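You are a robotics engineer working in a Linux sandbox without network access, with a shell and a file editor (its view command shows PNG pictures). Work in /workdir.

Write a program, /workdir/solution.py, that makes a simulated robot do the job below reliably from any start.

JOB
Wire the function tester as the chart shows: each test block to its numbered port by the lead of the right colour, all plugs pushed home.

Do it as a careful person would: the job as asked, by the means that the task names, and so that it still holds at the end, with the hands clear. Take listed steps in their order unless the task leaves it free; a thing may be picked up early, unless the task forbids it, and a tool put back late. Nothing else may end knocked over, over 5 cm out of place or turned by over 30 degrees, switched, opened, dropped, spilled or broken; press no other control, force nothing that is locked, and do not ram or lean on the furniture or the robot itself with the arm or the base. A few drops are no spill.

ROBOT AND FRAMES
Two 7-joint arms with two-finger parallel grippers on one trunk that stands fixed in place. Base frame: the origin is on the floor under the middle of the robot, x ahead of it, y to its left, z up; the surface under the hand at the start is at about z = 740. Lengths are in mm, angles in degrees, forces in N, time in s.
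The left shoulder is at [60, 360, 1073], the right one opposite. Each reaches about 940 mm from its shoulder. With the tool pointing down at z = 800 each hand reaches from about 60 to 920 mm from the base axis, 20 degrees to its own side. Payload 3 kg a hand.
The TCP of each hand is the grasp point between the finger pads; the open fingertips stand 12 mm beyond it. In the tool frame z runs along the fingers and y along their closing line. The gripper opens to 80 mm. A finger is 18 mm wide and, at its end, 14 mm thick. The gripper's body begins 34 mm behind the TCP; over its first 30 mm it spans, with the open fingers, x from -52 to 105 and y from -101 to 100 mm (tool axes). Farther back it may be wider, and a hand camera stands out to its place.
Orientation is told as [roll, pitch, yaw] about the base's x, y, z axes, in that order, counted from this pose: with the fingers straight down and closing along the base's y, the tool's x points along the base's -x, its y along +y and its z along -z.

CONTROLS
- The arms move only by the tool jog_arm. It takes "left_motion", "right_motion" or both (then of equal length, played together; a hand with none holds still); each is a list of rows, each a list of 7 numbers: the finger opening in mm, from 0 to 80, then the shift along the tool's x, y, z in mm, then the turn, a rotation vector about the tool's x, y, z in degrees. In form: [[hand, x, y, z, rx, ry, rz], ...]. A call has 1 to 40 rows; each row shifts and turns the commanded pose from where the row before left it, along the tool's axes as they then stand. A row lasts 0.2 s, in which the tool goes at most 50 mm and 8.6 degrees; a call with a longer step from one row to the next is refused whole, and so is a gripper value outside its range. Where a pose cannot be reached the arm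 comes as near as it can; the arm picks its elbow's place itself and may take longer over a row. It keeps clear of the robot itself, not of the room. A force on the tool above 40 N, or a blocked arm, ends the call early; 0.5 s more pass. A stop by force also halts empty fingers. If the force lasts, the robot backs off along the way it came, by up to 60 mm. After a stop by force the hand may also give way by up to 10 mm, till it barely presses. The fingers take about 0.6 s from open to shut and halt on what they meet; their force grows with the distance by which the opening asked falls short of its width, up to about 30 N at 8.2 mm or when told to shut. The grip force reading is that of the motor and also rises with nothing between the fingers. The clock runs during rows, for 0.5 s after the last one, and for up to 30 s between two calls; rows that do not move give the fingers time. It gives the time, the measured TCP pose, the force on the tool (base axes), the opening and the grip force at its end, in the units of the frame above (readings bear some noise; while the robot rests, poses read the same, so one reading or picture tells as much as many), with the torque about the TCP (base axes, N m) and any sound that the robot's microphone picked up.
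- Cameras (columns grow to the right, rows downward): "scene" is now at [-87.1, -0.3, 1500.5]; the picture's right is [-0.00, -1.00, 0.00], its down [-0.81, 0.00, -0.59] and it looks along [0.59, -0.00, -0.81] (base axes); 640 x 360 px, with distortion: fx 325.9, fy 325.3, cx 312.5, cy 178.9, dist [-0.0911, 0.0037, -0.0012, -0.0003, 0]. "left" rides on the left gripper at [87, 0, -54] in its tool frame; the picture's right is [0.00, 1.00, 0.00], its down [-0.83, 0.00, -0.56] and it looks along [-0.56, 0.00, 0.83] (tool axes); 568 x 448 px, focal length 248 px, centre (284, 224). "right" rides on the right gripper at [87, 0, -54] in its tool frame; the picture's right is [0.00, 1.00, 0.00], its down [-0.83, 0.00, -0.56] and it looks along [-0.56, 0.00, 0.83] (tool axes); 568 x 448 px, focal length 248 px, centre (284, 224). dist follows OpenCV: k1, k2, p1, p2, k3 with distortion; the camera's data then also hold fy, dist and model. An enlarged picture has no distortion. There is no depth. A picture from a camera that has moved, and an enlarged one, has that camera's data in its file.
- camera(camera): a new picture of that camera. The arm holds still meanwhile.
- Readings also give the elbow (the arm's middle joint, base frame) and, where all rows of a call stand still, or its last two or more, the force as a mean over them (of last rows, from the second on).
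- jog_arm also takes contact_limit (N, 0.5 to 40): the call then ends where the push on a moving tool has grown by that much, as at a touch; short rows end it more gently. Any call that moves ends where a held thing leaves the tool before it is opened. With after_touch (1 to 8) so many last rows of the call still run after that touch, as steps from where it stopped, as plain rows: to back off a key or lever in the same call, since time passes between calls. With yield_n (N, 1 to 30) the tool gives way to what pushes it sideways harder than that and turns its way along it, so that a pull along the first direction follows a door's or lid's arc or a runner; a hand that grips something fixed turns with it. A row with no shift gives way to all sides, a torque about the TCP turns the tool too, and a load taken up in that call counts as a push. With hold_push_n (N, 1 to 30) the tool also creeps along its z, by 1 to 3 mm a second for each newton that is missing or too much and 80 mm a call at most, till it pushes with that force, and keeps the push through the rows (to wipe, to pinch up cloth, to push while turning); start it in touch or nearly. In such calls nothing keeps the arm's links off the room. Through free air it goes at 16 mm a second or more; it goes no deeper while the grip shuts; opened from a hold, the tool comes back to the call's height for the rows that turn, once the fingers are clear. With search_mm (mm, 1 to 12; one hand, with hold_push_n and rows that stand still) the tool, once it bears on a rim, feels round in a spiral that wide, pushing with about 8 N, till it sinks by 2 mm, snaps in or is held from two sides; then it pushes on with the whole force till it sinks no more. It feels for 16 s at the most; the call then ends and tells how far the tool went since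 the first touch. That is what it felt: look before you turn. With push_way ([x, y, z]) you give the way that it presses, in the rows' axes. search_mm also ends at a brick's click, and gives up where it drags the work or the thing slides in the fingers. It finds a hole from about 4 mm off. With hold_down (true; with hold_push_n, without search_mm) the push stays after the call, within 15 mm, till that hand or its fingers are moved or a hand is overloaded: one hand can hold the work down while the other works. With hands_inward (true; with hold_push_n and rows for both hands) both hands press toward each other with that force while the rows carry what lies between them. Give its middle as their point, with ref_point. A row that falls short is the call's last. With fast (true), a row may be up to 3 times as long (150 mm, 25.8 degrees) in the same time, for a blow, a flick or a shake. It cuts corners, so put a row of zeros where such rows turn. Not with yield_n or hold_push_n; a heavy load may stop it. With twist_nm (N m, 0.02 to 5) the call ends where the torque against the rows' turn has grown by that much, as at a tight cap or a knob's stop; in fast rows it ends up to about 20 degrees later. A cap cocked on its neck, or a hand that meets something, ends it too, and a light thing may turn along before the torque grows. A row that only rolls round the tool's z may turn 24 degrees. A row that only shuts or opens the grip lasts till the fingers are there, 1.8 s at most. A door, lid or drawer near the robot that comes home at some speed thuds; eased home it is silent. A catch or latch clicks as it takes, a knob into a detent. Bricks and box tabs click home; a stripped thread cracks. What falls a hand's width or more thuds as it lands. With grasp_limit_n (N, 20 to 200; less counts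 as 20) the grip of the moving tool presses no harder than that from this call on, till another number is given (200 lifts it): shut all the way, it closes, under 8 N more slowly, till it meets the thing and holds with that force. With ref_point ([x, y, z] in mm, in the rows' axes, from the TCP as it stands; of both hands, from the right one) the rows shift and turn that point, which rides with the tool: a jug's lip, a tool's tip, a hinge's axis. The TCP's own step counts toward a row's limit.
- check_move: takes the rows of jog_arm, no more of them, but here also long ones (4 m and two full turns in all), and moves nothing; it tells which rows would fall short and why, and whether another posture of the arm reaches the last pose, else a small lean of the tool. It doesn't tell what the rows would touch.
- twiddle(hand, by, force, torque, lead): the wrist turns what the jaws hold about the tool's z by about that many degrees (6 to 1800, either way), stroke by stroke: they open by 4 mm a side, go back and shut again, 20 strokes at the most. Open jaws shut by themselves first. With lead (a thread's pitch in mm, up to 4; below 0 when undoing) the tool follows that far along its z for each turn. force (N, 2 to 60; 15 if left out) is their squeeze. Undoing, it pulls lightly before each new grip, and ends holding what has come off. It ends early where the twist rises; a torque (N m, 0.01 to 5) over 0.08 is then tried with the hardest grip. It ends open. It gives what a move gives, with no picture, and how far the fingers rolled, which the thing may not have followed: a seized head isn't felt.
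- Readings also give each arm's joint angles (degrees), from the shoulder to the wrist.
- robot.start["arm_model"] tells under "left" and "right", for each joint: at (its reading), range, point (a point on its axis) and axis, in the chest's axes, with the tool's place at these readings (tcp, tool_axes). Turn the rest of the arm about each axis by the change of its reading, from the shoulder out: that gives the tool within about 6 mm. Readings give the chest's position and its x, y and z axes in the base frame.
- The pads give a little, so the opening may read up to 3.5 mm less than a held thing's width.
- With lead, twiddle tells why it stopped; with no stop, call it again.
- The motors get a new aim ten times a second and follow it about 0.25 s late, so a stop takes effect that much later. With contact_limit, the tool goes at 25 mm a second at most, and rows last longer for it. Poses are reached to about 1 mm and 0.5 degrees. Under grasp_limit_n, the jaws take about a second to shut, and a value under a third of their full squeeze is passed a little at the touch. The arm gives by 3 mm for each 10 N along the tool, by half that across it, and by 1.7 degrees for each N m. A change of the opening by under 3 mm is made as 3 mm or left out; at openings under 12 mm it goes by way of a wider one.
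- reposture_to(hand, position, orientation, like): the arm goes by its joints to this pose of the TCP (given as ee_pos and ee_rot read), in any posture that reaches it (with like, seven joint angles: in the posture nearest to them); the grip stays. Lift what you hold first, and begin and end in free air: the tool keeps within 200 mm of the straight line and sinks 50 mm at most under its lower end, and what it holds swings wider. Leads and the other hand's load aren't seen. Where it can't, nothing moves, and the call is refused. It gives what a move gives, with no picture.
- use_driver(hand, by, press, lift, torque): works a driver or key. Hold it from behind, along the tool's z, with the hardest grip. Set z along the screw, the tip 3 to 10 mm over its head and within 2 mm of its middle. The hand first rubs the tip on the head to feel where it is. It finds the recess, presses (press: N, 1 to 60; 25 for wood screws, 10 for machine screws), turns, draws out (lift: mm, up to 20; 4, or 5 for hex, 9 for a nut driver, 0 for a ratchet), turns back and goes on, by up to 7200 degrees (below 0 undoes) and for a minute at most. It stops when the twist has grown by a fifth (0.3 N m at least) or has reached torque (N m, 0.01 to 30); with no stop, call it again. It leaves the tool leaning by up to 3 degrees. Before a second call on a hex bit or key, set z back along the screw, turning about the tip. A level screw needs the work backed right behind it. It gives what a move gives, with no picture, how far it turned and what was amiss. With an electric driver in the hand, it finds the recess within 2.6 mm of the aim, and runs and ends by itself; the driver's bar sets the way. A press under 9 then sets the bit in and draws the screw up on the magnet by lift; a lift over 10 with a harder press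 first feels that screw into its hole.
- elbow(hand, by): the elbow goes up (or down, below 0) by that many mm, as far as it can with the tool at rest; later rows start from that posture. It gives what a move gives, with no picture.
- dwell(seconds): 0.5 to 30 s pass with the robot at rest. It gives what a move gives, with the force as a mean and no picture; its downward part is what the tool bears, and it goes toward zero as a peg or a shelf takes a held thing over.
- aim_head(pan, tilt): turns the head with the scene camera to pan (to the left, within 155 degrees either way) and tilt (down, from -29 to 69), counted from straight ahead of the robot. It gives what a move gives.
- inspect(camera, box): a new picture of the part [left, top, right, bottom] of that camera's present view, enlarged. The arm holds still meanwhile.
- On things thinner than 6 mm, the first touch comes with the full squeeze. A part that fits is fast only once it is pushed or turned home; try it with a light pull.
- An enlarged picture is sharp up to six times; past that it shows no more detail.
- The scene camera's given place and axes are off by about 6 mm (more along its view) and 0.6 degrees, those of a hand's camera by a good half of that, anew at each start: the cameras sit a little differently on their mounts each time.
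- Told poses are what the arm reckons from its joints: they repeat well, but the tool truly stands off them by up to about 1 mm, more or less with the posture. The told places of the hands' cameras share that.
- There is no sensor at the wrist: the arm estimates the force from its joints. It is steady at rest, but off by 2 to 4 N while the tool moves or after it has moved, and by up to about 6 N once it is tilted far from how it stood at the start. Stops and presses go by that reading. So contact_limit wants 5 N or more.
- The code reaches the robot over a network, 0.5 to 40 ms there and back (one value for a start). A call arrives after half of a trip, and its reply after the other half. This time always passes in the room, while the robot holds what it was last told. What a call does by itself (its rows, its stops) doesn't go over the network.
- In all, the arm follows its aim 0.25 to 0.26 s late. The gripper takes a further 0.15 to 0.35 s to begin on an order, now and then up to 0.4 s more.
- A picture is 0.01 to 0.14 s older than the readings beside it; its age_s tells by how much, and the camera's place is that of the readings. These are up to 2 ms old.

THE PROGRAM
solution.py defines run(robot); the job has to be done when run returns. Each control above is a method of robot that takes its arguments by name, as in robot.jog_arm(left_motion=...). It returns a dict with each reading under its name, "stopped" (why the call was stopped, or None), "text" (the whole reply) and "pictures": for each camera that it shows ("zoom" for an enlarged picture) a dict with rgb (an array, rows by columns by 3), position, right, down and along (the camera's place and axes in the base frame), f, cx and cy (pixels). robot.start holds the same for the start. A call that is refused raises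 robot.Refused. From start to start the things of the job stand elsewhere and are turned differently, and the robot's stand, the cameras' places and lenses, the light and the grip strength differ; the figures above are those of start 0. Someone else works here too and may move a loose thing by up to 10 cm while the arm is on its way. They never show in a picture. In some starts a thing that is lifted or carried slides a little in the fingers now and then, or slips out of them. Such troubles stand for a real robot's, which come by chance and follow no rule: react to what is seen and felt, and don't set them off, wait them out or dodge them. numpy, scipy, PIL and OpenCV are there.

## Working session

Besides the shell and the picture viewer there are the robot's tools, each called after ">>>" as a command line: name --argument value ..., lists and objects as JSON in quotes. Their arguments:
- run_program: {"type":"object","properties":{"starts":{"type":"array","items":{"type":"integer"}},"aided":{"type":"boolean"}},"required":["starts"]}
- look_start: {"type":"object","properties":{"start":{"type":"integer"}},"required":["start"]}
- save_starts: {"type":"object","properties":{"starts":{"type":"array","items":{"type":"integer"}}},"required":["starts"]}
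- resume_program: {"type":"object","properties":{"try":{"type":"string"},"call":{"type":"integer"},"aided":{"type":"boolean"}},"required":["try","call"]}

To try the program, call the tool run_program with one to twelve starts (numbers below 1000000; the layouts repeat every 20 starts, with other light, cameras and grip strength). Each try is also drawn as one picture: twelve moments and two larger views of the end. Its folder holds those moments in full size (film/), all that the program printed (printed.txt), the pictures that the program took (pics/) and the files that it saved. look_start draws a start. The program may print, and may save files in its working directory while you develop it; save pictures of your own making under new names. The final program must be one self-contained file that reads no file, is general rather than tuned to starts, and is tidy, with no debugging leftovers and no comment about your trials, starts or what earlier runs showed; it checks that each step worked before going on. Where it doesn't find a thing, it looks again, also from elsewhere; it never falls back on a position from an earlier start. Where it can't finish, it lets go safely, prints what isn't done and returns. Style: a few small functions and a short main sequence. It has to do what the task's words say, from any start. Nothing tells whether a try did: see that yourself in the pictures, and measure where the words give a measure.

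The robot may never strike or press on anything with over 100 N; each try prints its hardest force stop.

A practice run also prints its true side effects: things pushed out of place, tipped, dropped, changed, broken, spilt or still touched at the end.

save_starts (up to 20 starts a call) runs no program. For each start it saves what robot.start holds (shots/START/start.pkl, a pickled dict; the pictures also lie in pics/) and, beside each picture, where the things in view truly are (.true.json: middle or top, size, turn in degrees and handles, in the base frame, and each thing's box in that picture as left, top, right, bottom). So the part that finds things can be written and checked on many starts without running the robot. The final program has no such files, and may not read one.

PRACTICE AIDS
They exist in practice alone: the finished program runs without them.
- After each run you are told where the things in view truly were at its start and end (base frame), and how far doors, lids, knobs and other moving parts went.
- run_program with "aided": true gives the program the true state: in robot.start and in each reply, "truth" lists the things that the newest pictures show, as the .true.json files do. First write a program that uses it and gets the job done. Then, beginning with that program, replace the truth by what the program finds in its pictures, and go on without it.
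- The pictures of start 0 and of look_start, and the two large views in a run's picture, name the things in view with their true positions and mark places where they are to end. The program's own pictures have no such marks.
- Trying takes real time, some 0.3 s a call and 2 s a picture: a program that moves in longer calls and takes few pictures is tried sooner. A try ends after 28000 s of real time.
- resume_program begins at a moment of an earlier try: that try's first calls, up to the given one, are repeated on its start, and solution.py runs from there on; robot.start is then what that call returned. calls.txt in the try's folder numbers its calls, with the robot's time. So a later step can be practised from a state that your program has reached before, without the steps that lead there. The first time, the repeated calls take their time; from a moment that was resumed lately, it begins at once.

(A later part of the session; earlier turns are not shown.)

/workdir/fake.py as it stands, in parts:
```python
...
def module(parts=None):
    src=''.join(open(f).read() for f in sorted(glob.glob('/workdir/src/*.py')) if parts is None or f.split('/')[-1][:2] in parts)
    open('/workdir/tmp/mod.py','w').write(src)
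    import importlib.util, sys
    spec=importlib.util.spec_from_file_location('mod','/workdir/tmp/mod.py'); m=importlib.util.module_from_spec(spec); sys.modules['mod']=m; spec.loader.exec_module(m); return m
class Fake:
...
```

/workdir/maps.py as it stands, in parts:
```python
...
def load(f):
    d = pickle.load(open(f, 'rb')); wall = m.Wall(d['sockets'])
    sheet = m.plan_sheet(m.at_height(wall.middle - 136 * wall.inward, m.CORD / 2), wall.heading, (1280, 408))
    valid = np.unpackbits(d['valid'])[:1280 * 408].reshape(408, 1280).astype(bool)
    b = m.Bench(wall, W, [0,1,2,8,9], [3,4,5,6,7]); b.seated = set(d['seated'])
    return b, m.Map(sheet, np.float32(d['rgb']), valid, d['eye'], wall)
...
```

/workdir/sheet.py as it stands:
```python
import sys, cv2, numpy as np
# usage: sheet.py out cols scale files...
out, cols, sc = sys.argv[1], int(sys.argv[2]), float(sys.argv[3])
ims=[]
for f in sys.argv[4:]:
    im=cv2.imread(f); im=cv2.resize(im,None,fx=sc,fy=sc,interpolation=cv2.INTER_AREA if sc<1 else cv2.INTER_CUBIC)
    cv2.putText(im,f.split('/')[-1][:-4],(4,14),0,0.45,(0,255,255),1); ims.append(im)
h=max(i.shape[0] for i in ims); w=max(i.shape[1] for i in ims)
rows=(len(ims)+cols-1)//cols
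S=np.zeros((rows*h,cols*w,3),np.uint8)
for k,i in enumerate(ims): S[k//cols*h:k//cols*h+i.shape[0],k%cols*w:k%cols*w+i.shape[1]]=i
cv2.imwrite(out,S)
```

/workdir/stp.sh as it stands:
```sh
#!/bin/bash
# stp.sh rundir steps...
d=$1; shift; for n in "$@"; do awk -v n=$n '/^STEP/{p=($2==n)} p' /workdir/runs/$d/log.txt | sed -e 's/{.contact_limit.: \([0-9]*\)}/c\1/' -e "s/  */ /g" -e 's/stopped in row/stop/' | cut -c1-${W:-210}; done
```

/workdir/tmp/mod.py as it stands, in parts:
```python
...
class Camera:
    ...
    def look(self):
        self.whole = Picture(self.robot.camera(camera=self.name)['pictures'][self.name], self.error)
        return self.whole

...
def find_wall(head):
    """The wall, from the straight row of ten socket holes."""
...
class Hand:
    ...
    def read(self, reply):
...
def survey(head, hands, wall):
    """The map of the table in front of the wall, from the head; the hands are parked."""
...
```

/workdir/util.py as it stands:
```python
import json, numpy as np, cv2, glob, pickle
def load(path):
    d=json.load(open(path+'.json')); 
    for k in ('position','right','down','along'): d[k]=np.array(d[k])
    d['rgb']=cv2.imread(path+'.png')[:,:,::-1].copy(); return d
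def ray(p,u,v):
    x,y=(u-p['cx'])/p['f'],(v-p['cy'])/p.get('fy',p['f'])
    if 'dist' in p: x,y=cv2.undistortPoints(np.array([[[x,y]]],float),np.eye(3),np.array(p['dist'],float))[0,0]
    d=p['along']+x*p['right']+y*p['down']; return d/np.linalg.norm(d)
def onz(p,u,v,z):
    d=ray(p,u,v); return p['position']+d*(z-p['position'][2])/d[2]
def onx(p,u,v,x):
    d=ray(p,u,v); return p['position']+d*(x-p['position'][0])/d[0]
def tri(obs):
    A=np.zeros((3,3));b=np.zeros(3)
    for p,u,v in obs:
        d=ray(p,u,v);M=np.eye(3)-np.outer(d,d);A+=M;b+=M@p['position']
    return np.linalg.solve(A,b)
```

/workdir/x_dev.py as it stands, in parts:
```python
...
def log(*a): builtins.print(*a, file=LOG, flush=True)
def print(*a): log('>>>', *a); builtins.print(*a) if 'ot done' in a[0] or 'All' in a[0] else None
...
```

View /workdir/tmp/a.png

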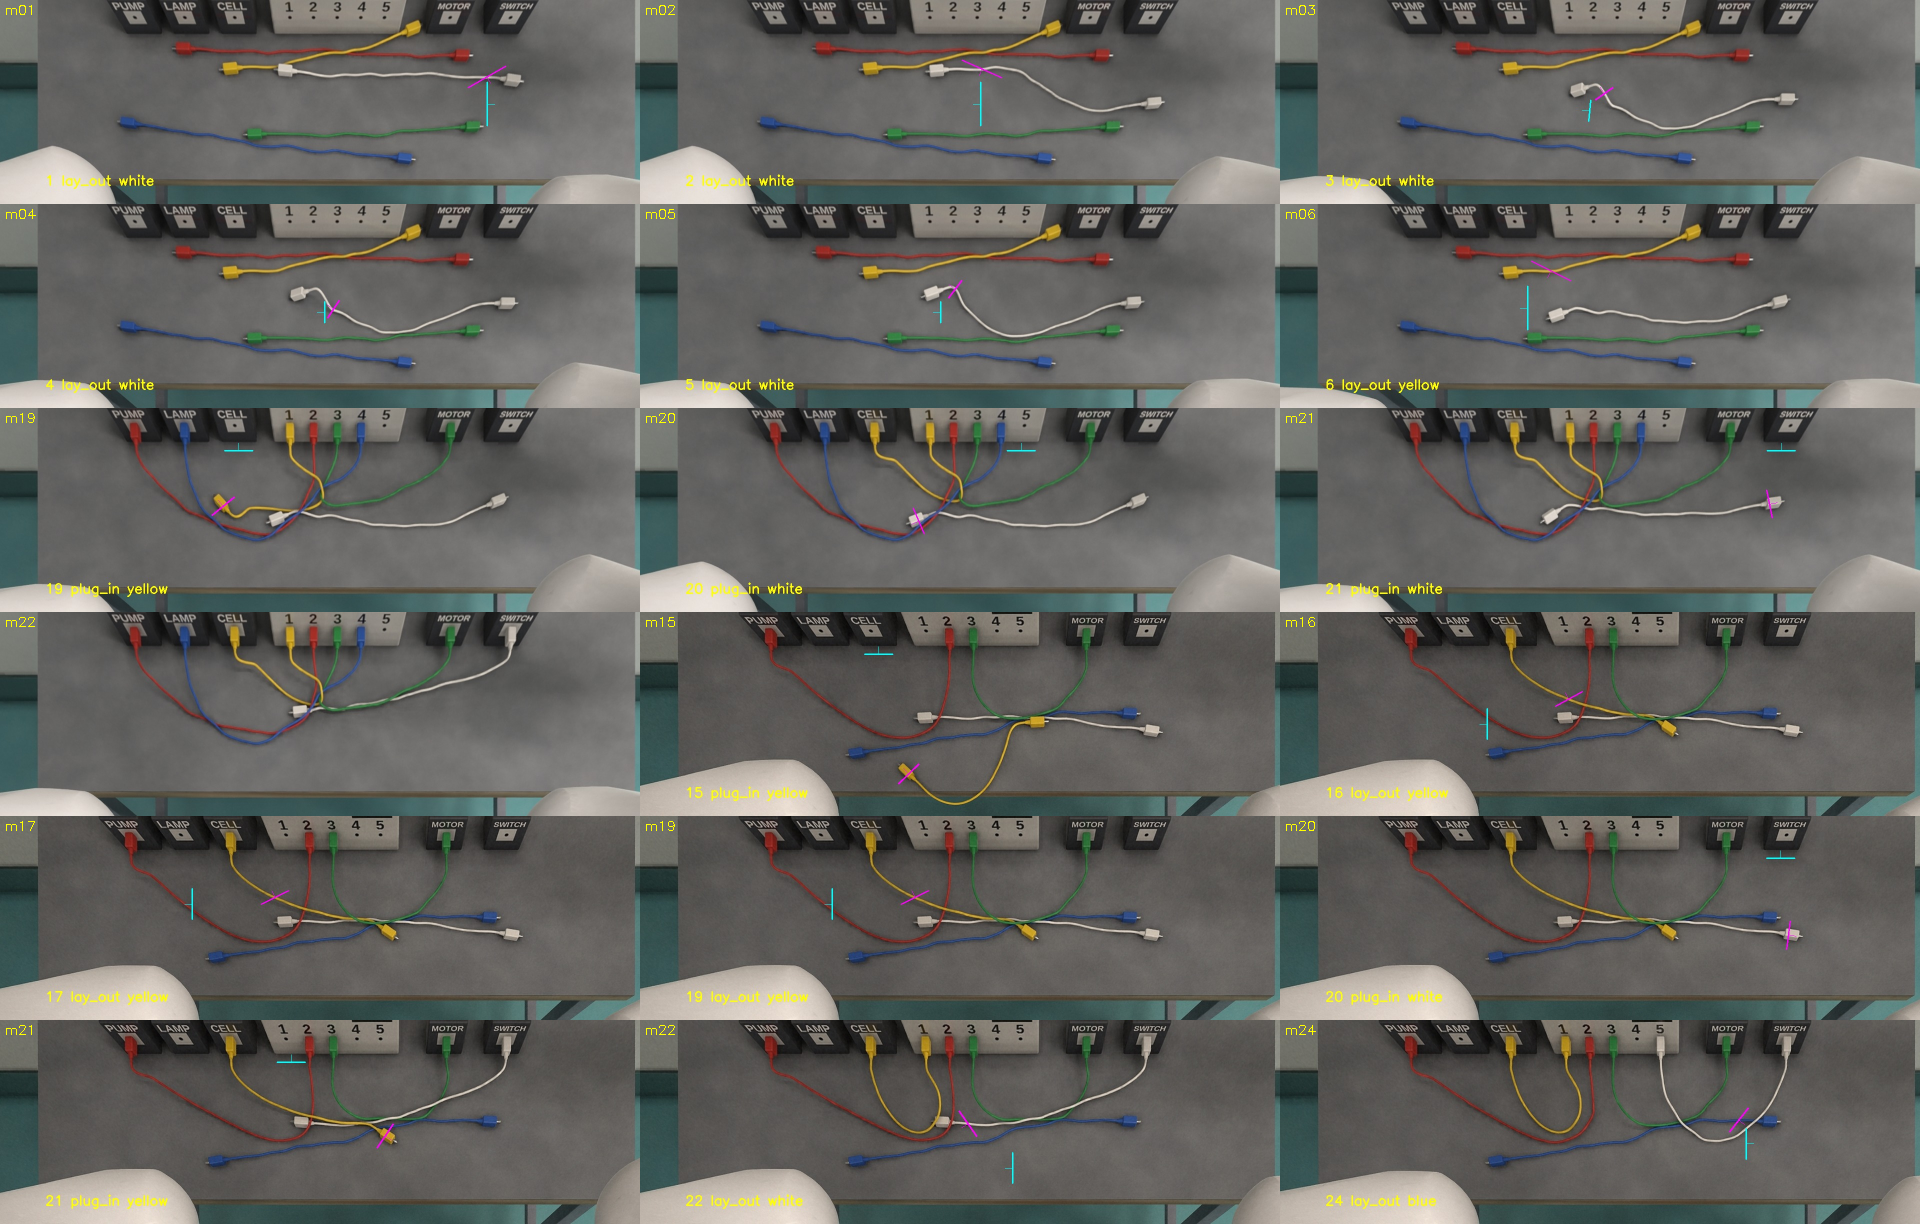

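```bash
cd /workdir && ls runs | tr '\n' ' ' | cut -c1-2500; echo; cat t_first.py; cat maps.py | head -40; cat t_dbg.py
```

```text
002_start1 003_start0 004_start0 005_start0 006_start0 007_start0 008_start0 008_start1 008_start2 008_start3 008_start4 008_start5 008_start6 008_start7 008_start8 008_start9 009_start10 009_start11 009_start12 009_start13 009_start14 009_start15 009_start16 009_start17 009_start18 009_start19 009_start8 009_start9 010_start0 011_start0 011_start10 011_start15 011_start3 012_start3 013_start10 013_start2 013_start3 013_start7 014_start10 014_start2 015_start0 015_start12 015_start2 015_start3 015_start4 015_start7 016_start10 016_start14 016_start18 016_start7 017_start100 017_start102 017_start109 017_start111 017_start115 017_start116 017_start119 017_start7 018_start200 018_start202 018_start207 018_start209 018_start211 018_start215 018_start216 018_start219 

import numpy as np, cv2, types, time, sys
from fake import module, Fake
m=module(); np.set_printoptions(precision=0,suppress=True)
import pickle
start=pickle.load(open('shots/0/start.pkl','rb'))
rob=types.SimpleNamespace(start=start)
hands=[m.Hand(rob,s) for s in m.SIDES]; m.Hand.reaches=lambda *a:True
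W={'red':[0,4],'blue':[1,6],'yellow':[2,3],'green':[5,8],'white':[7,9]}
for n in range(20):
    r=Fake(n); head=m.Camera(r,'scene'); head.look(); wall=m.find_wall(head)
    M=m.survey(head,hands,wall); t=time.time(); b=m.Bench(wall,W,[0,1,2,8,9],[3,4,5,6,7])
    s=m.next_step(b,M,hands)
    print(n,s.action.__name__,s.end.colour,s.end.socket,s.hand.side,round(s.cost),s.opening,s.pose.point,round(s.pose.heading),s.pose.lean,'gap',round(wall.gap(s.pose.point)),s.goal.point,round(s.goal.heading),round(time.time()-t,1))
import pickle, numpy as np, types
from fake import module
m = module()
W={'red':[0,4],'blue':[1,6],'yellow':[2,3],'green':[5,8],'white':[7,9]}
def load(f):
    d = pickle.load(open(f, 'rb')); wall = m.Wall(d['sockets'])
    sheet = m.plan_sheet(m.at_height(wall.middle - 136 * wall.inward, m.CORD / 2), wall.heading, (1280, 408))
    valid = np.unpackbits(d['valid'])[:1280 * 408].reshape(408, 1280).astype(bool)
    b = m.Bench(wall, W, [0,1,2,8,9], [3,4,5,6,7]); b.seated = set(d['seated'])
    return b, m.Map(sheet, np.float32(d['rgb']), valid, d['eye'], wall)
def hands():
    rob = types.SimpleNamespace(start=pickle.load(open('shots/0/start.pkl','rb')))
    m.Hand.reaches = lambda *a: True
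    return [m.Hand(rob, s) for s in m.SIDES]
import sys
from maps import *
np.set_printoptions(precision=0,suppress=True,linewidth=200)
b,t=load(sys.argv[1]); H=hands(); print(b.seated)
for c in m.COLOURS:
    for e in b.ends(t,c):
        cl=t.clearances(c); print(c,e.socket,e.plug and (e.plug.point,round(e.plug.heading),round(b.wall.gap(e.plug.point))),len(e.course)*5)
        for k in (m.plugging_steps,m.laying_steps,m.raking_steps):
            for h in H:
                for s in list(k(b,t,cl,e,h))[:2]: print('   ',s.action.__name__,h.side,round(s.cost),s.opening,s.pose.point,round(s.pose.heading),s.goal.point,round(s.goal.heading))
```

```bash
cd /workdir && cat > t_lay.py <<'E'
import numpy as np, cv2, types, pickle
from fake import module, Fake
m=module()
rob=types.SimpleNamespace(start=pickle.load(open('shots/0/start.pkl','rb')))
hands=[m.Hand(rob,s) for s in m.SIDES]
fs=[]
for n in range(20):
    r=Fake(n); head=m.Camera(r,'scene'); head.look(); wall=m.find_wall(head)
    M=m.survey(head,hands,wall); f=f'tmp/L{n:02d}.png'; cv2.imwrite(f,np.uint8(M.rgb[:,140:1140,::-1])); fs.append(f)
print(' '.join(fs))
E
python3 sheet.py tmp/a.png 4 0.48 $(python3 t_lay.py)
```

```text
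(no output)
```

View /workdir/tmp/a.png

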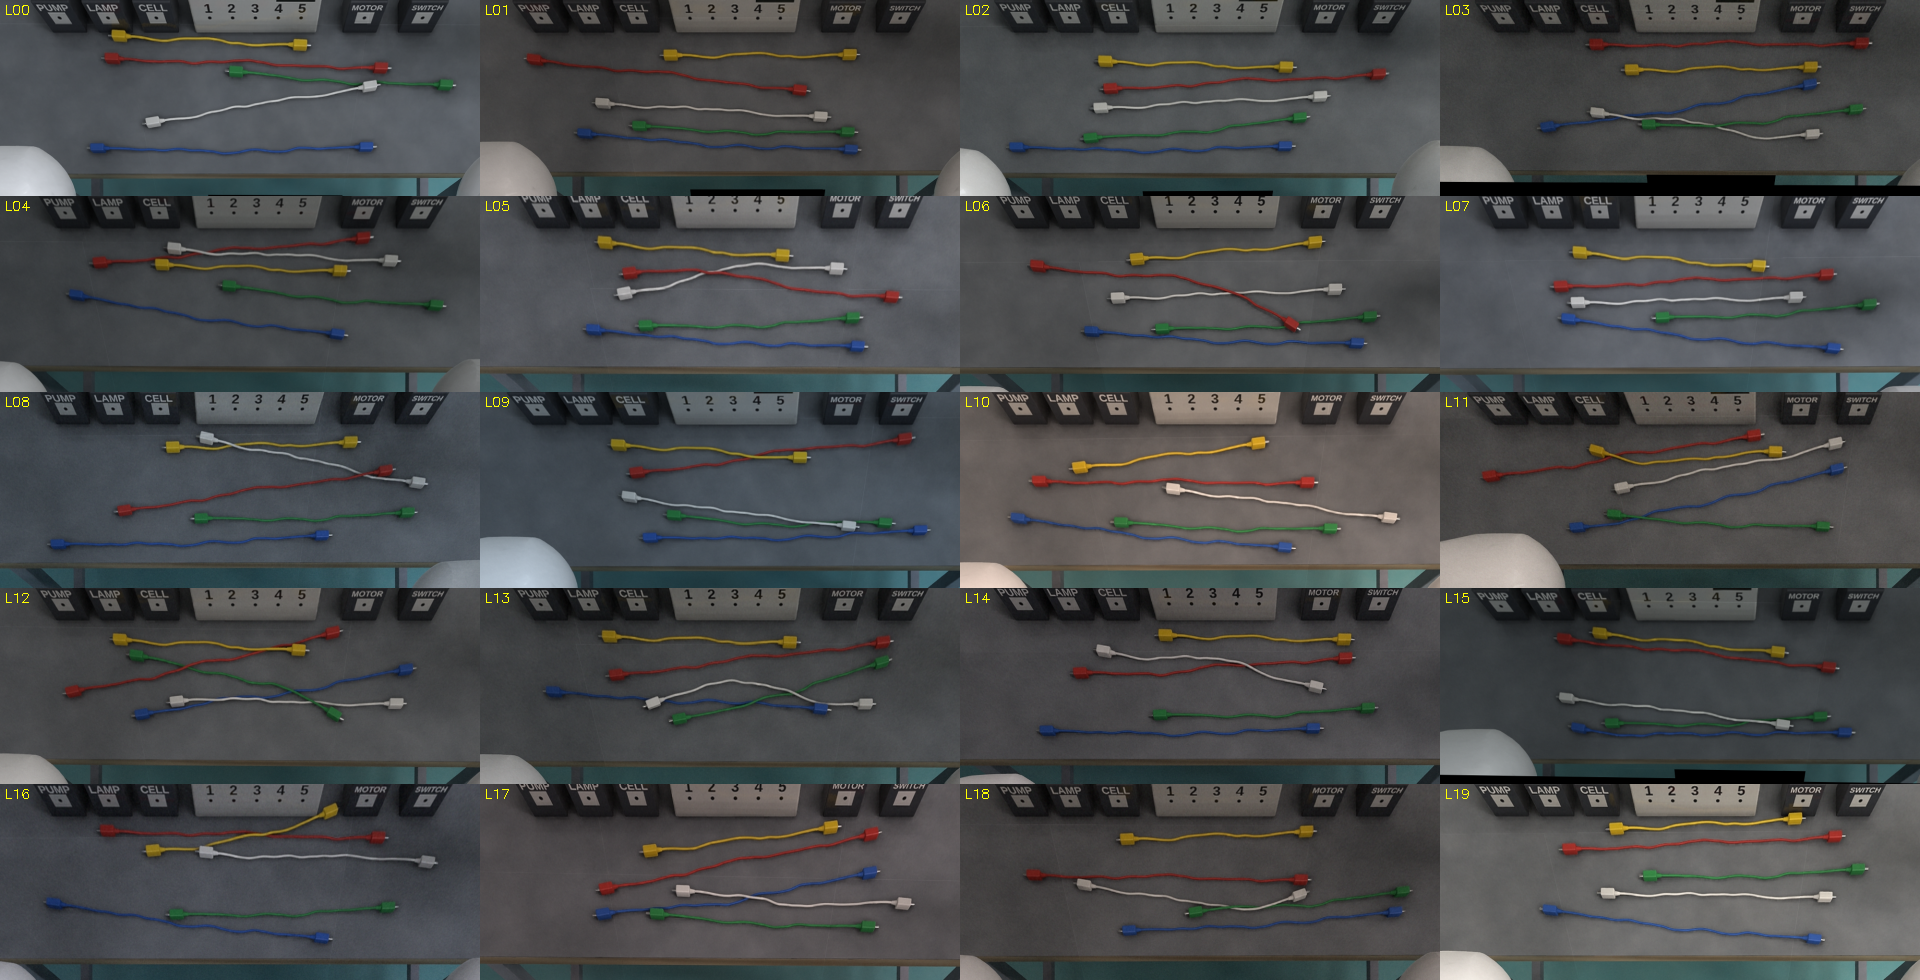

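```bash
cd /workdir && cat > st2.py <<'E'
import sys,re,glob,numpy as np
rows=[]
for d in sorted(sum([glob.glob(f'runs/{p}_*') for p in sys.argv[1:]],[])):
    try: txt=open(d+'/log.txt').read()
    except: continue
    steps=[s.split('\nPRESS')[0] for s in txt.split('\nSTEP ')[1:]]
    heads=[s.split('\n')[0].split() for s in steps]
    for i,(s,h) in enumerate(zip(steps,heads)):
        if h[1]!='lay_out': continue
        J=[]
        for l in s.split('\n')[1:]:
            mm=re.search(r"^\s+\d+s \w (\d+) (\{.*?\})? *\[([^\]]*)\] (-?\d+) (-?\d+) w ([\d.]+)",l)
            if mm: J.append((bool(mm.group(2)),[float(v) for v in mm.group(3).split()],float(mm.group(6)),l))
        goalz=float(re.search(r'\[([^\]]*)\]',s).group(1).split()[2])
        g=[k for k in range(1,len(J)) if not J[k][0] and J[k-1][0] and J[k][1][2]<30]
        if not g: continue
        g=g[0]; short=J[g-1][1][2]-goalz; w=J[g][2]
        top=max([j[1][2] for j in J[g+1:] if j[0]] or [0])
        fail=re.search(r'otherwise: (.*)',s); nxt=[x[1][0] for x in heads[i+1:] if x[2]==h[2] and x[3]==h[3]][:1]
        rows.append((top,short,w,d[5:],h[0],h[2],h[3],re.search(r'gap (\d+)',s).group(1),fail.group(1)[-18:] if fail else '',nxt))
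for r in sorted(rows):
    if r[0]>125 or r[1]>1.6 or r[8]: print('top %.0f short %.1f w %.1f'%r[:3],*r[3:])
t=np.array([r[0] for r in rows]); ok=np.array([r[9]==['p'] for r in rows])
for a,b in((0,95),(95,125),(125,160),(160,300)): k=(t>=a)&(t<b); print(a,b,k.sum(),ok[k].sum())
E
python3 st2.py 016 017 018
```

```text
top 0 short -0.4 w 0.0 017_start111 27 white 7 173 ld what it should. ['l']
top 0 short -0.2 w 0.0 017_start111 29 white 7 175 ld what it should. ['l']
top 0 short -0.1 w 0.0 017_start111 19 white 7 149 ld what it should. ['l']
top 0 short 0.0 w 0.0 017_start100 29 white 7 152 ld what it should. ['l']
top 0 short 0.0 w 0.0 018_start202 58 white 7 108 ld what it should. ['l']
top 0 short 0.1 w 0.0 017_start111 28 white 7 127 ld what it should. ['l']
top 0 short 0.4 w 0.0 017_start100 30 white 7 177 ld what it should. ['l']
top 0 short 0.4 w 0.0 017_start111 30 white 7 129 ld what it should. ['l']
top 0 short 0.6 w 0.0 018_start202 59 white 7 129 ld what it should. ['l']
top 0 short 5.1 w 0.0 018_start215 7 red 0 121 ld what it should. ['l']
top 13 short -0.1 w 14.4 017_start7 38 white 9 168 ld what it should. ['l']
top 14 short 0.6 w 14.4 017_start7 35 white 9 163 ld what it should. ['p']
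top 14 short -0.7 w 14.8 017_start7 12 white 9 123 ld what it should. ['l']
top 90 short 4.0 w 2.1 018_start202 39 white 7 140  ['l']
top 90 short 0.6 w 2.1 017_start100 18 green 8 125 ld what it should. ['p']
top 90 short -0.2 w 2.7 018_start211 24 blue 6 132 hand is held back. ['l']
top 90 short 2.5 w 2.7 018_start211 22 white 7 139  ['p']
top 91 short -0.4 w 2.5 018_start207 7 red 0 125 hand is held back. ['l']
top 91 short 2.5 w 2.9 017_start7 43 white 7 143  ['p']
top 98 short 2.9 w 2.9 017_start7 39 white 9 178  ['p']
top 101 short 2.5 w 3.2 018_start215 8 red 0 132  ['p']
top 106 short 2.8 w 2.7 017_start100 12 green 5 98  ['l']
top 116 short -0.4 w 2.9 017_start111 20 white 7 211 hand is held back. ['l']
top 122 short 2.8 w 2.7 017_start100 11 green 5 142 hand is held back. ['l']
top 126 short 0.0 w 2.7 018_start211 6 red 4 51  ['p']
top 129 short -0.2 w 2.7 017_start111 21 white 7 201  ['p']
top 130 short 0.5 w 2.7 017_start115 6 red 4 125  ['p']
top 134 short -0.1 w 2.3 018_start202 60 white 7 127  ['l']
top 136 short 0.0 w 2.9 017_start7 20 green 5 179  ['p']
top 141 short -0.1 w 2.8 018_start209 8 red 0 120  ['l']
top 142 short -0.1 w 2.3 018_start219 5 yellow 3 58  ['p']
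top 145 short -0.4 w 2.9 017_start111 11 green 5 221  ['p']
top 145 short 0.1 w 2.6 017_start116 5 yellow 2 60  ['p']
top 146 short -0.5 w 2.9 017_start7 18 white 9 204  ['l']
top 149 short 0.0 w 2.7 018_start211 9 red 0 232  ['l']
top 149 short -0.3 w 2.2 018_start207 8 red 0 179  ['l']
top 153 short 0.2 w 2.9 017_start115 3 red 0 76  ['l']
top 154 short 0.2 w 3.2 017_start7 16 white 7 128  ['p']
top 154 short 0.5 w 2.7 017_start111 6 red 4 51  ['p']
top 155 short -0.4 w 2.7 017_start111 14 white 7 213  ['p']
top 160 short -0.6 w 2.7 017_start119 5 yellow 3 77  ['l']
top 161 short -0.2 w 2.4 017_start100 3 yellow 3 61  ['p']
top 166 short 4.3 w 2.7 018_start202 16 white 9 92  ['l']
top 173 short -0.1 w 3.0 018_start215 3 yellow 2 107  ['p']
top 173 short 3.6 w 2.3 018_start202 29 white 9 130  ['l']
top 174 short 3.9 w 2.3 018_start202 31 white 9 130  ['l']
top 177 short 0.4 w 3.6 017_start116 7 red 0 84  ['p']
top 182 short 3.8 w 2.5 018_start202 23 white 9 107  ['l']
top 185 short 0.4 w 3.3 017_start100 6 red 0 78  ['l']
top 188 short 0.3 w 2.9 017_start111 31 white 7 199  ['p']
top 188 short 3.6 w 2.5 018_start202 25 white 9 120  ['l']
top 189 short 0.4 w 3.1 018_start219 11 green 5 160 hand is held back. ['l']
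top 198 short 3.8 w 3.1 018_start202 56 white 9 112  ['p']
top 213 short -0.4 w 2.3 018_start219 15 green 5 87  []
top 213 short 0.0 w 2.7 018_start211 12 green 5 205  ['p']
top 214 short 0.1 w 3.0 018_start215 13 blue 1 246  ['p']
0 95 137 81
95 125 31 23
125 160 16 10
160 300 16 7
```

```bash
cd /workdir && grep -h -B1 "FIT.*roll 45" runs/01[78]*/log.txt | head -0; for d in runs/01[678]*; do awk -v d=$d '/^STEP/{n=$2; a=$3; c=$4; f=0} /HELD/ && a=="plug_in" && !f {match($0,/ w [0-9.]+/); w=substr($0,RSTART+3,RLENGTH-3); f=1; if (w+0>15.6 || w+0<13) {match($0,/HELD.*/); print d, n, c, w, substr($0,RSTART)}}' $d/log.txt; done; grep -c "FIT" runs/018*/log.txt
```

```text
runs/017_start102 9 white 19.2 HELD w 6.3 -0.4 -4.1 t87
runs/017_start102 12 white 18.8 HELD w 8.3 0.4 -6.1 t90
runs/017_start102 19 white 18.8 HELD w 7.3 0.1 -6.0 t90
runs/017_start115 11 white 20.0 HELD w 7.6 0.2 -4.3 t89
runs/017_start115 12 white 19.6 HELD w 6.3 -0.1 -8.3 t91
runs/017_start7 28 white 19.8 HELD w 8.0 -0.6 -4.4 t91
runs/017_start7 42 white 19.8 HELD w 6.5 0.2 -4.6 t91
runs/017_start7 44 white 19.8 HELD w 6.9 -1.1 -4.5 t90
runs/018_start200 8 yellow 18.7 HELD y 6.4 0.0 -5.2 t90
runs/018_start202 9 white 5.5 HELD w 23.3 3.3 0.7 t106
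runs/018_start202 43 green 18.7 HELD g 5.6 -1.5 -12.1 t90
runs/018_start202 57 green 16.6 HELD g 21.3 -3.6 -14.2 t90
runs/018_start202 67 white 19.5 HELD w 4.1 0.5 -4.5 t90
runs/018_start211 7 white 16.9 HELD w 11.6 -0.1 -13.9 t90
runs/018_start215 15 white 10.5 HELD w 13.7 -2.4 -20.6 t90
runs/018_start200/log.txt:16
runs/018_start202/log.txt:17
runs/018_start207/log.txt:12
runs/018_start209/log.txt:10
runs/018_start211/log.txt:10
runs/018_start215/log.txt:16
runs/018_start216/log.txt:9
runs/018_start219/log.txt:10
```

```bash
cd /workdir/runs; ls 017_start102/f* 017_start115/f1[12]* 018_start200/f08* 018_start202/f43* 018_start202/f67* | tr '\n' ' '; python3 ../sheet.py ../tmp/a.png 6 0.55 018_start200/f08_01.jpg $(ls 018_start202/f43* | head -1) $(ls 018_start202/f67* | head -1) $(ls 017_start102/f09* 017_start115/f11* 017_start115/f12* 2>/dev/null| head -3) 018_start200/h08.jpg 018_start202/h43.jpg 018_start202/h67.jpg 017_start102/h09.jpg 017_start115/h11.jpg 017_start115/h12.jpg 017_start7/h28.jpg 017_start7/h42.jpg
```

```text
017_start102/f03_01.jpg 017_start102/f05_02.jpg 017_start102/f06_03.jpg 017_start102/f07_04.jpg 017_start102/f08_05.jpg 017_start102/f09_06.jpg 017_start102/f10_07.jpg 017_start102/f11_08.jpg 017_start102/f12_09.jpg 017_start102/f13_10.jpg 017_start102/f14_11.jpg 017_start102/f15_12.jpg 017_start102/f17_13.jpg 017_start102/f18_14.jpg 017_start102/f19_15.jpg 017_start102/f21_16.jpg 017_start102/f24_17.jpg 017_start102/f25_18.jpg 017_start102/film.png 017_start115/f11_06.jpg 017_start115/f11_07.jpg 017_start115/f11_08.jpg 017_start115/f11_09.jpg 017_start115/f11_10.jpg 017_start115/f12_11.jpg 017_start115/f12_12.jpg 018_start200/f08_01.jpg 018_start200/f08_02.jpg 018_start200/f08_03.jpg 018_start202/f43_05.jpg 018_start202/f43_06.jpg 018_start202/f43_07.jpg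 018_start202/f43_08.jpg 018_start202/f43_09.jpg 018_start202/f67_12.jpg 018_start202/f67_13.jpg 018_start202/f67_14.jpg  017_start102/film: 00_0s.png 01_82s.png 02_248s.png 03_394s.png 04_547s.png 05_641s.png 06_720s.png 07_795s.png 08_897s.png 09_965s.png 10_1068s.png 11_1068s.png 
```

View /workdir/tmp/a.png

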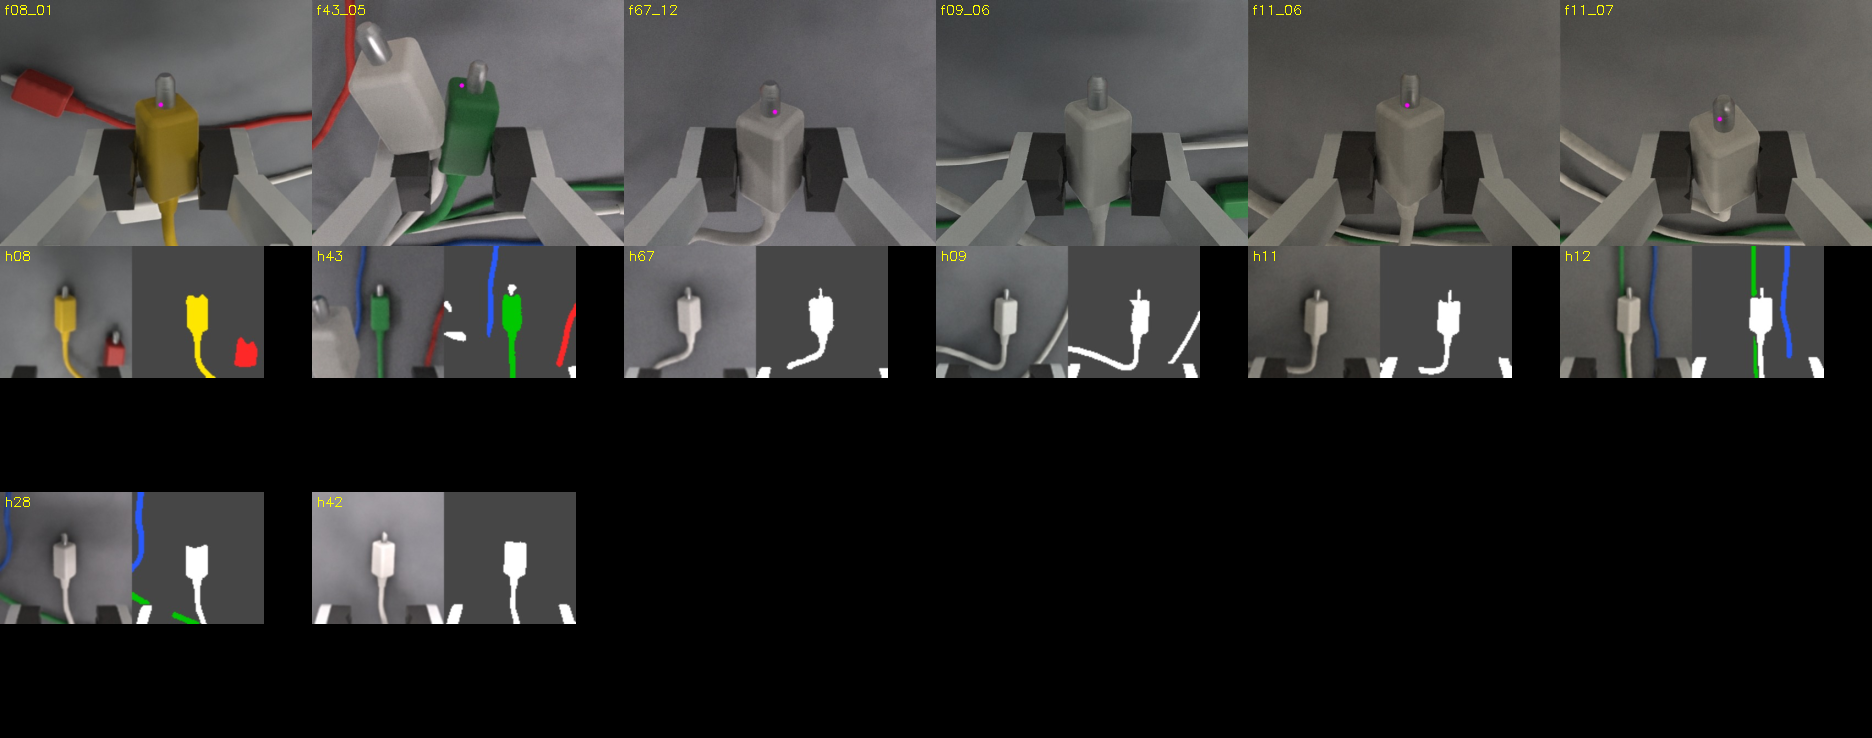

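```bash
cd /workdir; for x in "200 8" "202 67" "200 10" "207 4" "215 11" "215 16"; do set -- $x; W=250 ./stp.sh 018_start$1 $2 | grep -E "STEP|FIT|c23" -B0 | sed -e 's/\[[-0-9 ]*\] stop/ stop/' -e 's/(.*aske*d*//' ; echo; done; cat fits.py
```

```text
STEP 8 plug_in yellow 2 left cost 252 open 28 [389.9 331. 15.4] 70 15.0 -> [505.2 213.7 48. ] 0 gap 132 0.5s
--
 FIT y 4.8 -9.0 t87.7 roll 45
--
 333s l 20 c23 [493.4 212.9 48.1] -1 17 w 14.6 F [-2.2 0.7 -1.3]  stop 12  HELD y 5.6 0.1 -0.1 t92
--
 FIT y 6.5 -0.5 t87.5 roll 0
--
 344s l 20 c23 [500.4 214.8 38.3] 0 17 w 14.6 F [ 5.5 2.3 -1.6]  stop 14  HELD y 5.6 0.2 -0.3 t95
--
 FIT y 6.5 0.1 t92.5 roll 0
--
 357s l 20 c23 [502.9 215. 40.4] 0 12 w 14.6 F [-0.3 1.1 -3.4]  stop 17  heard: snap HELD y 5.1 0.0 -0.4 t90

STEP 67 plug_in white 9 right cost 232 open 28 [ 393.7 -378.8 15.4] -12 15.0 -> [ 505.8 -359. 48. ] 0 gap 129 0.4s
--
 FIT w 5.9 -3.5 t88.2 roll 45
--
 1670s r 20 c23 [ 500.4 -359.7 41.9] 0 17 w 19.3 F [ 0.1 0. -0.2]  stop 15 (right hand): changed by as much as was as HELD w 3.6 -0.3 -3.9 t95
--
 FIT w 4.5 -5.5 t98.5 roll 45
--
 1681s r 20 c23 [ 501. -359.7 42.5] 0 6 w 17.2 F [-0.6 0. -0.3]  stop 15 (right hand): changed by as much as was as HELD w 3.0 -0.3 -4.5 t96
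--
 FIT w 6.3 -5.1 t104.6 roll 0
--
 1693s r 20 c23 [ 506.1 -359.9 47.3] 0 0 w 14.3 F [-3.4 -1.7 1. ]  stop 17 (right hand): changed by as much as was as heard: snap HELD w 1.9 -0.1 -7.3 t90

STEP 10 plug_in yellow 3 left cost 163 open 28 [332.8 16.4 15.4] 173 15.0 -> [505.1 108.6 48. ] 0 gap 189 0.6s
--
 FIT y 4.6 -8.8 t89.0 roll 0
--
 432s l 20 c23 [501.3 109.8 48.8] 0 15 w 14.5 F [-3.1 2. -1.8]  stop 16  HELD y 3.7 0.2 -8.8 t90
--
 FIT y 4.7 -9.3 t88.9 roll 0
--
 442s l 20 c23 [495.5 109.6 47.5] 0 16 w 14.5 F [-4.4 2.9 2.9]  stop 12  HELD y 3.5 0.4 -8.5 t92
--
 FIT y 4.2 -9.3 t89.7 roll 0
--
 452s l 20 c23 [494.9 107.9 51.4] 0 15 w 14.5 F [-2. 0.3 0.7]  stop 13  HELD y 4.1 0.1 -8.4 t91
--
 FIT y 4.7 -9.2 t90.2 roll 0
--
 464s l 20 c23 [495.7 103.3 49.1] -1 14 w 14.5 F [-2.3 -0.8 0.2]  stop 13  HELD y 3.3 -0.2 -8.1 t90
--
 FIT y 4.9 -9.0 t90.4 roll 0
--
 475s l 20 c23 [504.5 110.2 48.7] -1 14 w 14.5 F [ 0.6 -2.3 -0.6]  stop 17  heard: snap HELD y 3.5 -0.2 -8.7 t90

STEP 4 plug_in yellow 2 left cost 240 open 28 [380.7 272.3 15.4] 97 15.0 -> [606.3 113.9 48. ] 0 gap 243 0.6s
--
 FIT y 7.3 -7.0 t91.2 roll 0
--
 236s l 20 c23 [593.8 115.1 47.5] 0 14 w 14.2 F [-4.3 1.3 4.6]  stop 10  HELD y 5.2 -0.1 -7.5 t90
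--
 FIT y 7.7 -7.1 t91.3 roll 0
--
 247s l 20 c23 [593.5 112.5 44.1] -1 13 w 14.2 F [-1.3 -0.2 2. ]  stop 13  HELD y 5.5 0.6 -8.1 t89
--
 FIT y 7.4 -6.9 t91.1 roll 0
--
 258s l 20 c23 [602.8 115. 48. ] 0 14 w 14.2 F [-1.4 2. 0.1]  stop 17  heard: snap HELD y 5.2 -0.0 -8.0 t89

STEP 11 plug_in red 0 left cost 352 open 28 [314.5 375.3 15.4] 173 15.0 -> [505.9 455.1 48. ] 0 gap 208 1.7s
--
 FIT r 9.0 -8.1 t89.2 roll 0
--
 457s l 20 c23 [494.6 455.5 46.8] 0 16 w 14.6 F [-1.6 -0.1 3.2]  stop 14  HELD r 4.4 -0.5 -7.8 t92
--
 FIT r 9.7 -8.2 t95.1 roll 0
--
 469s l 20 c23 [494.5 455.1 45.2] 0 10 w 14.3 F [-1.7 0.9 2.3]  stop 13  HELD r 4.5 -0.1 -9.2 t91
--
 FIT r 9.7 -8.3 t95.2 roll 0
--
 481s l 20 c23 [503.9 455.2 50. ] 0 9 w 14.3 F [-1.8 0.7 -1.5]  stop 19  heard: snap HELD r 4.1 -0.2 -10.0 t89

STEP 16 plug_in white 9 right cost 409 open 28 [299.9 -96.6 19.9] -96 15.0 -> [ 504.9 -259.3 48. ] 0 gap 222 0.4s
--
 FIT w 4.8 -11.5 t87.9 roll 0
--
 713s r 20 c23 [ 499.3 -258.9 49.8] 0 17 w 14.3 F [ 0.5 0.4 -1.8]  stop 14 (right hand): changed by as much as was as HELD w 4.7 -1.1 -11.8 t96
--
 FIT w 5.4 -11.6 t90.7 roll 0
--
 725s r 20 c23 [ 495.3 -260.3 47.5] 0 14 w 14.3 F [-1. 0.4 -0.6]  stop 13 (right hand): changed by as much as was as HELD w 3.7 -0.7 -12.5 t97
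--
 FIT w 4.7 -13.2 t98.3 roll 0
--
 736s r 20 c23 [ 506.4 -259. 53.6] 0 6 w 14.3 F [ 0.4 1.3 -4.8]  stop 17 (right hand): changed by as much as was as heard: snap HELD w 1.6 -1.0 -13.6 t90

import sys,re,glob,numpy as np
R=[]
for d in sys.argv[1:]:
    last=None;n=0;k=0
    for l in open(f'/workdir/runs/{d}/log.txt'):
        if l.startswith('STEP'): n=int(l.split()[1]); last=None
        if re.match(r'\s+\d+s ',l): last=l.split('HELD ')[1].split() if 'HELD' in l else None
        if 'FIT' in l:
            k+=1; f=l.split()
            if last: R.append((d,n,k,f[1],np.array([float(last[1]),float(last[3]),float(last[4][1:])]),np.array([float(f[2]),float(f[3]),float(f[4][1:])]),int(f[6])))
if __name__=='__main__':
  np.set_printoptions(precision=1,suppress=True)
  for c in 'rygbw':
    for roll in (0,45):
        E=np.array([r[5]-r[4] for r in R if r[3]==c and r[6]==roll])
        if len(E): print(c,roll,len(E),np.median(E,0),E.std(0),'bad',((abs(E[:,1])>2.5)|(abs(E[:,2])>5)).sum())
  for r in R:
    e=r[5]-r[4]
    if r[3]!='w' and (abs(e[1])>2.5 or abs(e[2])>5): print(r)
```

```bash
cd /workdir; cat > st3.py <<'E'
import sys,re,glob,numpy as np
np.set_printoptions(precision=1,suppress=True,linewidth=200)
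def J(l):
    mm=re.search(r"^\s+\d+s (\w) (\d+) (\{.*?\})? *\[([^\]]*)\] (-?\d+) (-?\d+) w ([\d.]+)",l)
    if not mm: return None
    h=l.split('HELD ')[1].split() if 'HELD' in l else None
    return dict(p=np.array(mm.group(4).split(),float),h=int(mm.group(5)),opt=mm.group(3) or '',held=h and np.array([h[1],h[2],h[3],h[4][1:]],float),snap='snap' in l)
for d in sorted(sum([glob.glob(f'runs/{p}') for p in sys.argv[1:]],[])):
    txt=open(d+'/log.txt').read(); out=[]
    for s in [s.split('\nPRESS')[0] for s in txt.split('\nSTEP ')[1:]]:
        h=s.split('\n')[0].split()
        if h[1]!='plug_in': continue
        goal=np.array(re.findall(r'\[([^\]]*)\]',s.split('\n')[0])[1].split(),float)
        js=[j for j in map(J,s.split('\n')) if j]; k=[i for i,j in enumerate(js) if '23' in j['opt']]
        if not k or not js[k[-1]]['snap'] or js[k[0]-1]['held'] is None: continue
        e=js[k[-1]]; true_y=e['p'][1]+e['held'][1]; r=js[k[0]-1]
        out.append(f"{h[3]}{h[4][0]}{'*'*(len(k)-1)} est{goal[1]-true_y:+.1f} trk{r['p'][1]-goal[1]:+.1f} held{r['held'][1]:+.1f} z{r['p'][2]+r['held'][2]-40:+.1f} t{r['held'][3]-90:+.0f}")
    print(d[5:]); print('   '+' | '.join(out))
E
python3 st3.py '018*'
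```

```text
018_start200
   2l** est-1.3 trk-0.1 held+0.4 z+4.0 t+2 | 3l**** est-1.4 trk+0.6 held-0.2 z+0.0 t+1 | 8l est-0.9 trk+0.5 held+0.4 z+1.0 t+1 | 5l est-1.1 trk-0.4 held+0.5 z+1.0 t+2 | 7l est-1.0 trk+0.2 held-0.2 z-1.0 t+2 | 9r est-0.7 trk+0.6 held+0.1 z-1.0 t+2 | 4r est-1.2 trk+0.7 held-0.5 z+0.0 t+2 | 0l est-1.8 trk+0.3 held-0.4 z+1.0 t+2 | 6l est-0.9 trk+0.6 held+0.3 z+0.0 t+2 | 1r est-1.5 trk+0.3 held+0.2 z+1.0 t+0
018_start202
   4l est+1.3 trk+0.2 held+0.5 z+0.0 t+1 | 0l est+1.6 trk+0.1 held+0.3 z+0.0 t+2 | 2l est+1.5 trk+0.2 held+0.3 z-1.0 t+2 | 3r est+1.3 trk-0.5 held+0.2 z+0.0 t+1 | 7r est+1.0 trk-0.4 held-0.6 z-1.0 t+1 | 9r** est+1.0 trk+0.5 held+0.5 z-1.0 t+2 | 5r est+1.2 trk+0.0 held-0.2 z+0.0 t+1 | 8r est+1.0 trk-0.1 held+0.1 z+1.0 t+1 | 6l est+1.1 trk+0.0 held-0.1 z+0.0 t+0
018_start207
   2l** est-1.1 trk-0.1 held+0.2 z-1.0 t+0 | 3r est-0.7 trk+0.6 held-0.9 z-1.0 t+1 | 4r est-0.7 trk-0.4 held-0.9 z-1.0 t+2 | 0l est-0.8 trk+0.2 held-0.4 z+0.0 t+0 | 9r est+0.2 trk+0.2 held-0.4 z-1.0 t+4 | 7l est-0.6 trk+0.1 held+0.6 z-1.0 t+4 | 8r est+0.0 trk+0.0 held+0.0 z-1.0 t+1 | 5l est-0.6 trk-0.2 held-0.1 z+1.0 t+2 | 1l est-0.8 trk-0.4 held+0.2 z+1.0 t+0 | 6r est-0.7 trk+0.5 held+0.2 z+0.0 t+0
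018_start209
   2l est-0.1 trk-0.3 held-0.6 z-1.0 t+1 | 3r est+0.1 trk+0.3 held+0.6 z+0.0 t+1 | 4r est+0.1 trk+0.5 held+0.4 z+1.0 t+0 | 0l est-0.4 trk-0.8 held+0.2 z-1.0 t+2 | 7r est+0.3 trk-0.1 held+0.8 z-2.0 t+3 | 9r est+0.0 trk+0.2 held+0.8 z+0.0 t+4 | 5r est+0.1 trk+0.5 held+1.4 z+0.0 t+1 | 8l est+0.6 trk+0.0 held-0.6 z-1.0 t+1 | 6l est+0.1 trk-0.6 held-0.5 z+0.0 t+2 | 1l est-0.2 trk-0.4 held-0.4 z+1.0 t+0
018_start211
   4l est+1.2 trk-0.3 held+0.0 z+0.0 t+0 | 0l est+1.3 trk-0.1 held-0.2 z+0.0 t+0 | 8r est+1.5 trk-0.3 held-0.2 z+0.0 t+2 | 5l est+1.2 trk-0.2 held-0.0 z+0.0 t+1 | 2r est+1.2 trk-0.5 held-0.7 z+0.0 t+1 | 9r est+2.1 trk+0.5 held+0.4 z+0.0 t+2 | 3r est+1.2 trk+0.4 held-0.6 z+0.0 t+1 | 7l est+1.3 trk+0.1 held+0.6 z-2.0 t+1 | 6r est+1.2 trk+0.1 held-0.3 z+0.0 t-1 | 1l est+1.4 trk-0.7 held+0.3 z+1.0 t+4
018_start215
   2l est+0.1 trk+0.1 held-0.2 z-2.0 t+2 | 3l est+0.5 trk+0.2 held-0.7 z+0.0 t+4 | 4r est+0.6 trk-0.1 held-0.5 z-1.0 t+0 | 0l** est+0.1 trk+0.4 held-0.5 z-2.0 t+1 | 6l est+0.6 trk+0.6 held-0.2 z-1.0 t+2 | 1l est+0.2 trk-0.2 held+0.0 z+2.0 t+0 | 9r** est+0.7 trk+0.1 held-0.8 z-1.0 t+3 | 1l est+0.2 trk-0.4 held-0.8 z-1.0 t+2 | 7l est-0.5 trk+0.0 held-1.5 z+0.0 t+3 | 1l est+0.2 trk+0.5 held+0.3 z-1.0 t+2 | 5l est+0.6 trk+0.0 held-0.6 z+0.0 t+1 | 8l est+0.5 trk+0.2 held-0.7 z-1.0 t+1
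018_start216
   0l est-0.5 trk-0.5 held+0.0 z+0.0 t+2 | 5l est-0.5 trk+0.7 held-0.2 z+0.0 t+2 | 8r est-0.3 trk-0.5 held-0.2 z+0.0 t+0 | 4r est-0.5 trk+0.6 held-0.1 z+1.0 t+0 | 1l est-0.7 trk-0.6 held+0.3 z+0.0 t+1 | 6r est-0.5 trk+0.6 held-0.1 z+0.0 t+0 | 3r est-0.7 trk-0.4 held+0.0 z-1.0 t+3 | 2l est-0.6 trk+0.2 held-0.6 z+1.0 t+0 | 9r est-0.5 trk-0.2 held+0.7 z+0.0 t+0
018_start219
   2l est-1.1 trk+0.3 held+0.8 z+0.0 t+1 | 3r est-1.0 trk-0.1 held+0.1 z+0.0 t+2 | 8r est-0.6 trk-0.5 held+0.1 z+0.0 t+0 | 7l est-0.8 trk-0.4 held+0.2 z-1.0 t+0 | 9r est-0.6 trk-0.4 held-0.0 z-1.0 t+0 | 7l est-0.8 trk-0.1 held-0.1 z-2.0 t+2 | 0l est-1.1 trk+0.0 held+0.1 z+1.0 t+0 | 4r est-1.0 trk+0.4 held-0.4 z+0.0 t+2 | 1l est-1.2 trk+0.3 held-0.1 z+2.0 t+0 | 6r est-0.8 trk+0.7 held+0.1 z+0.0 t+1
```

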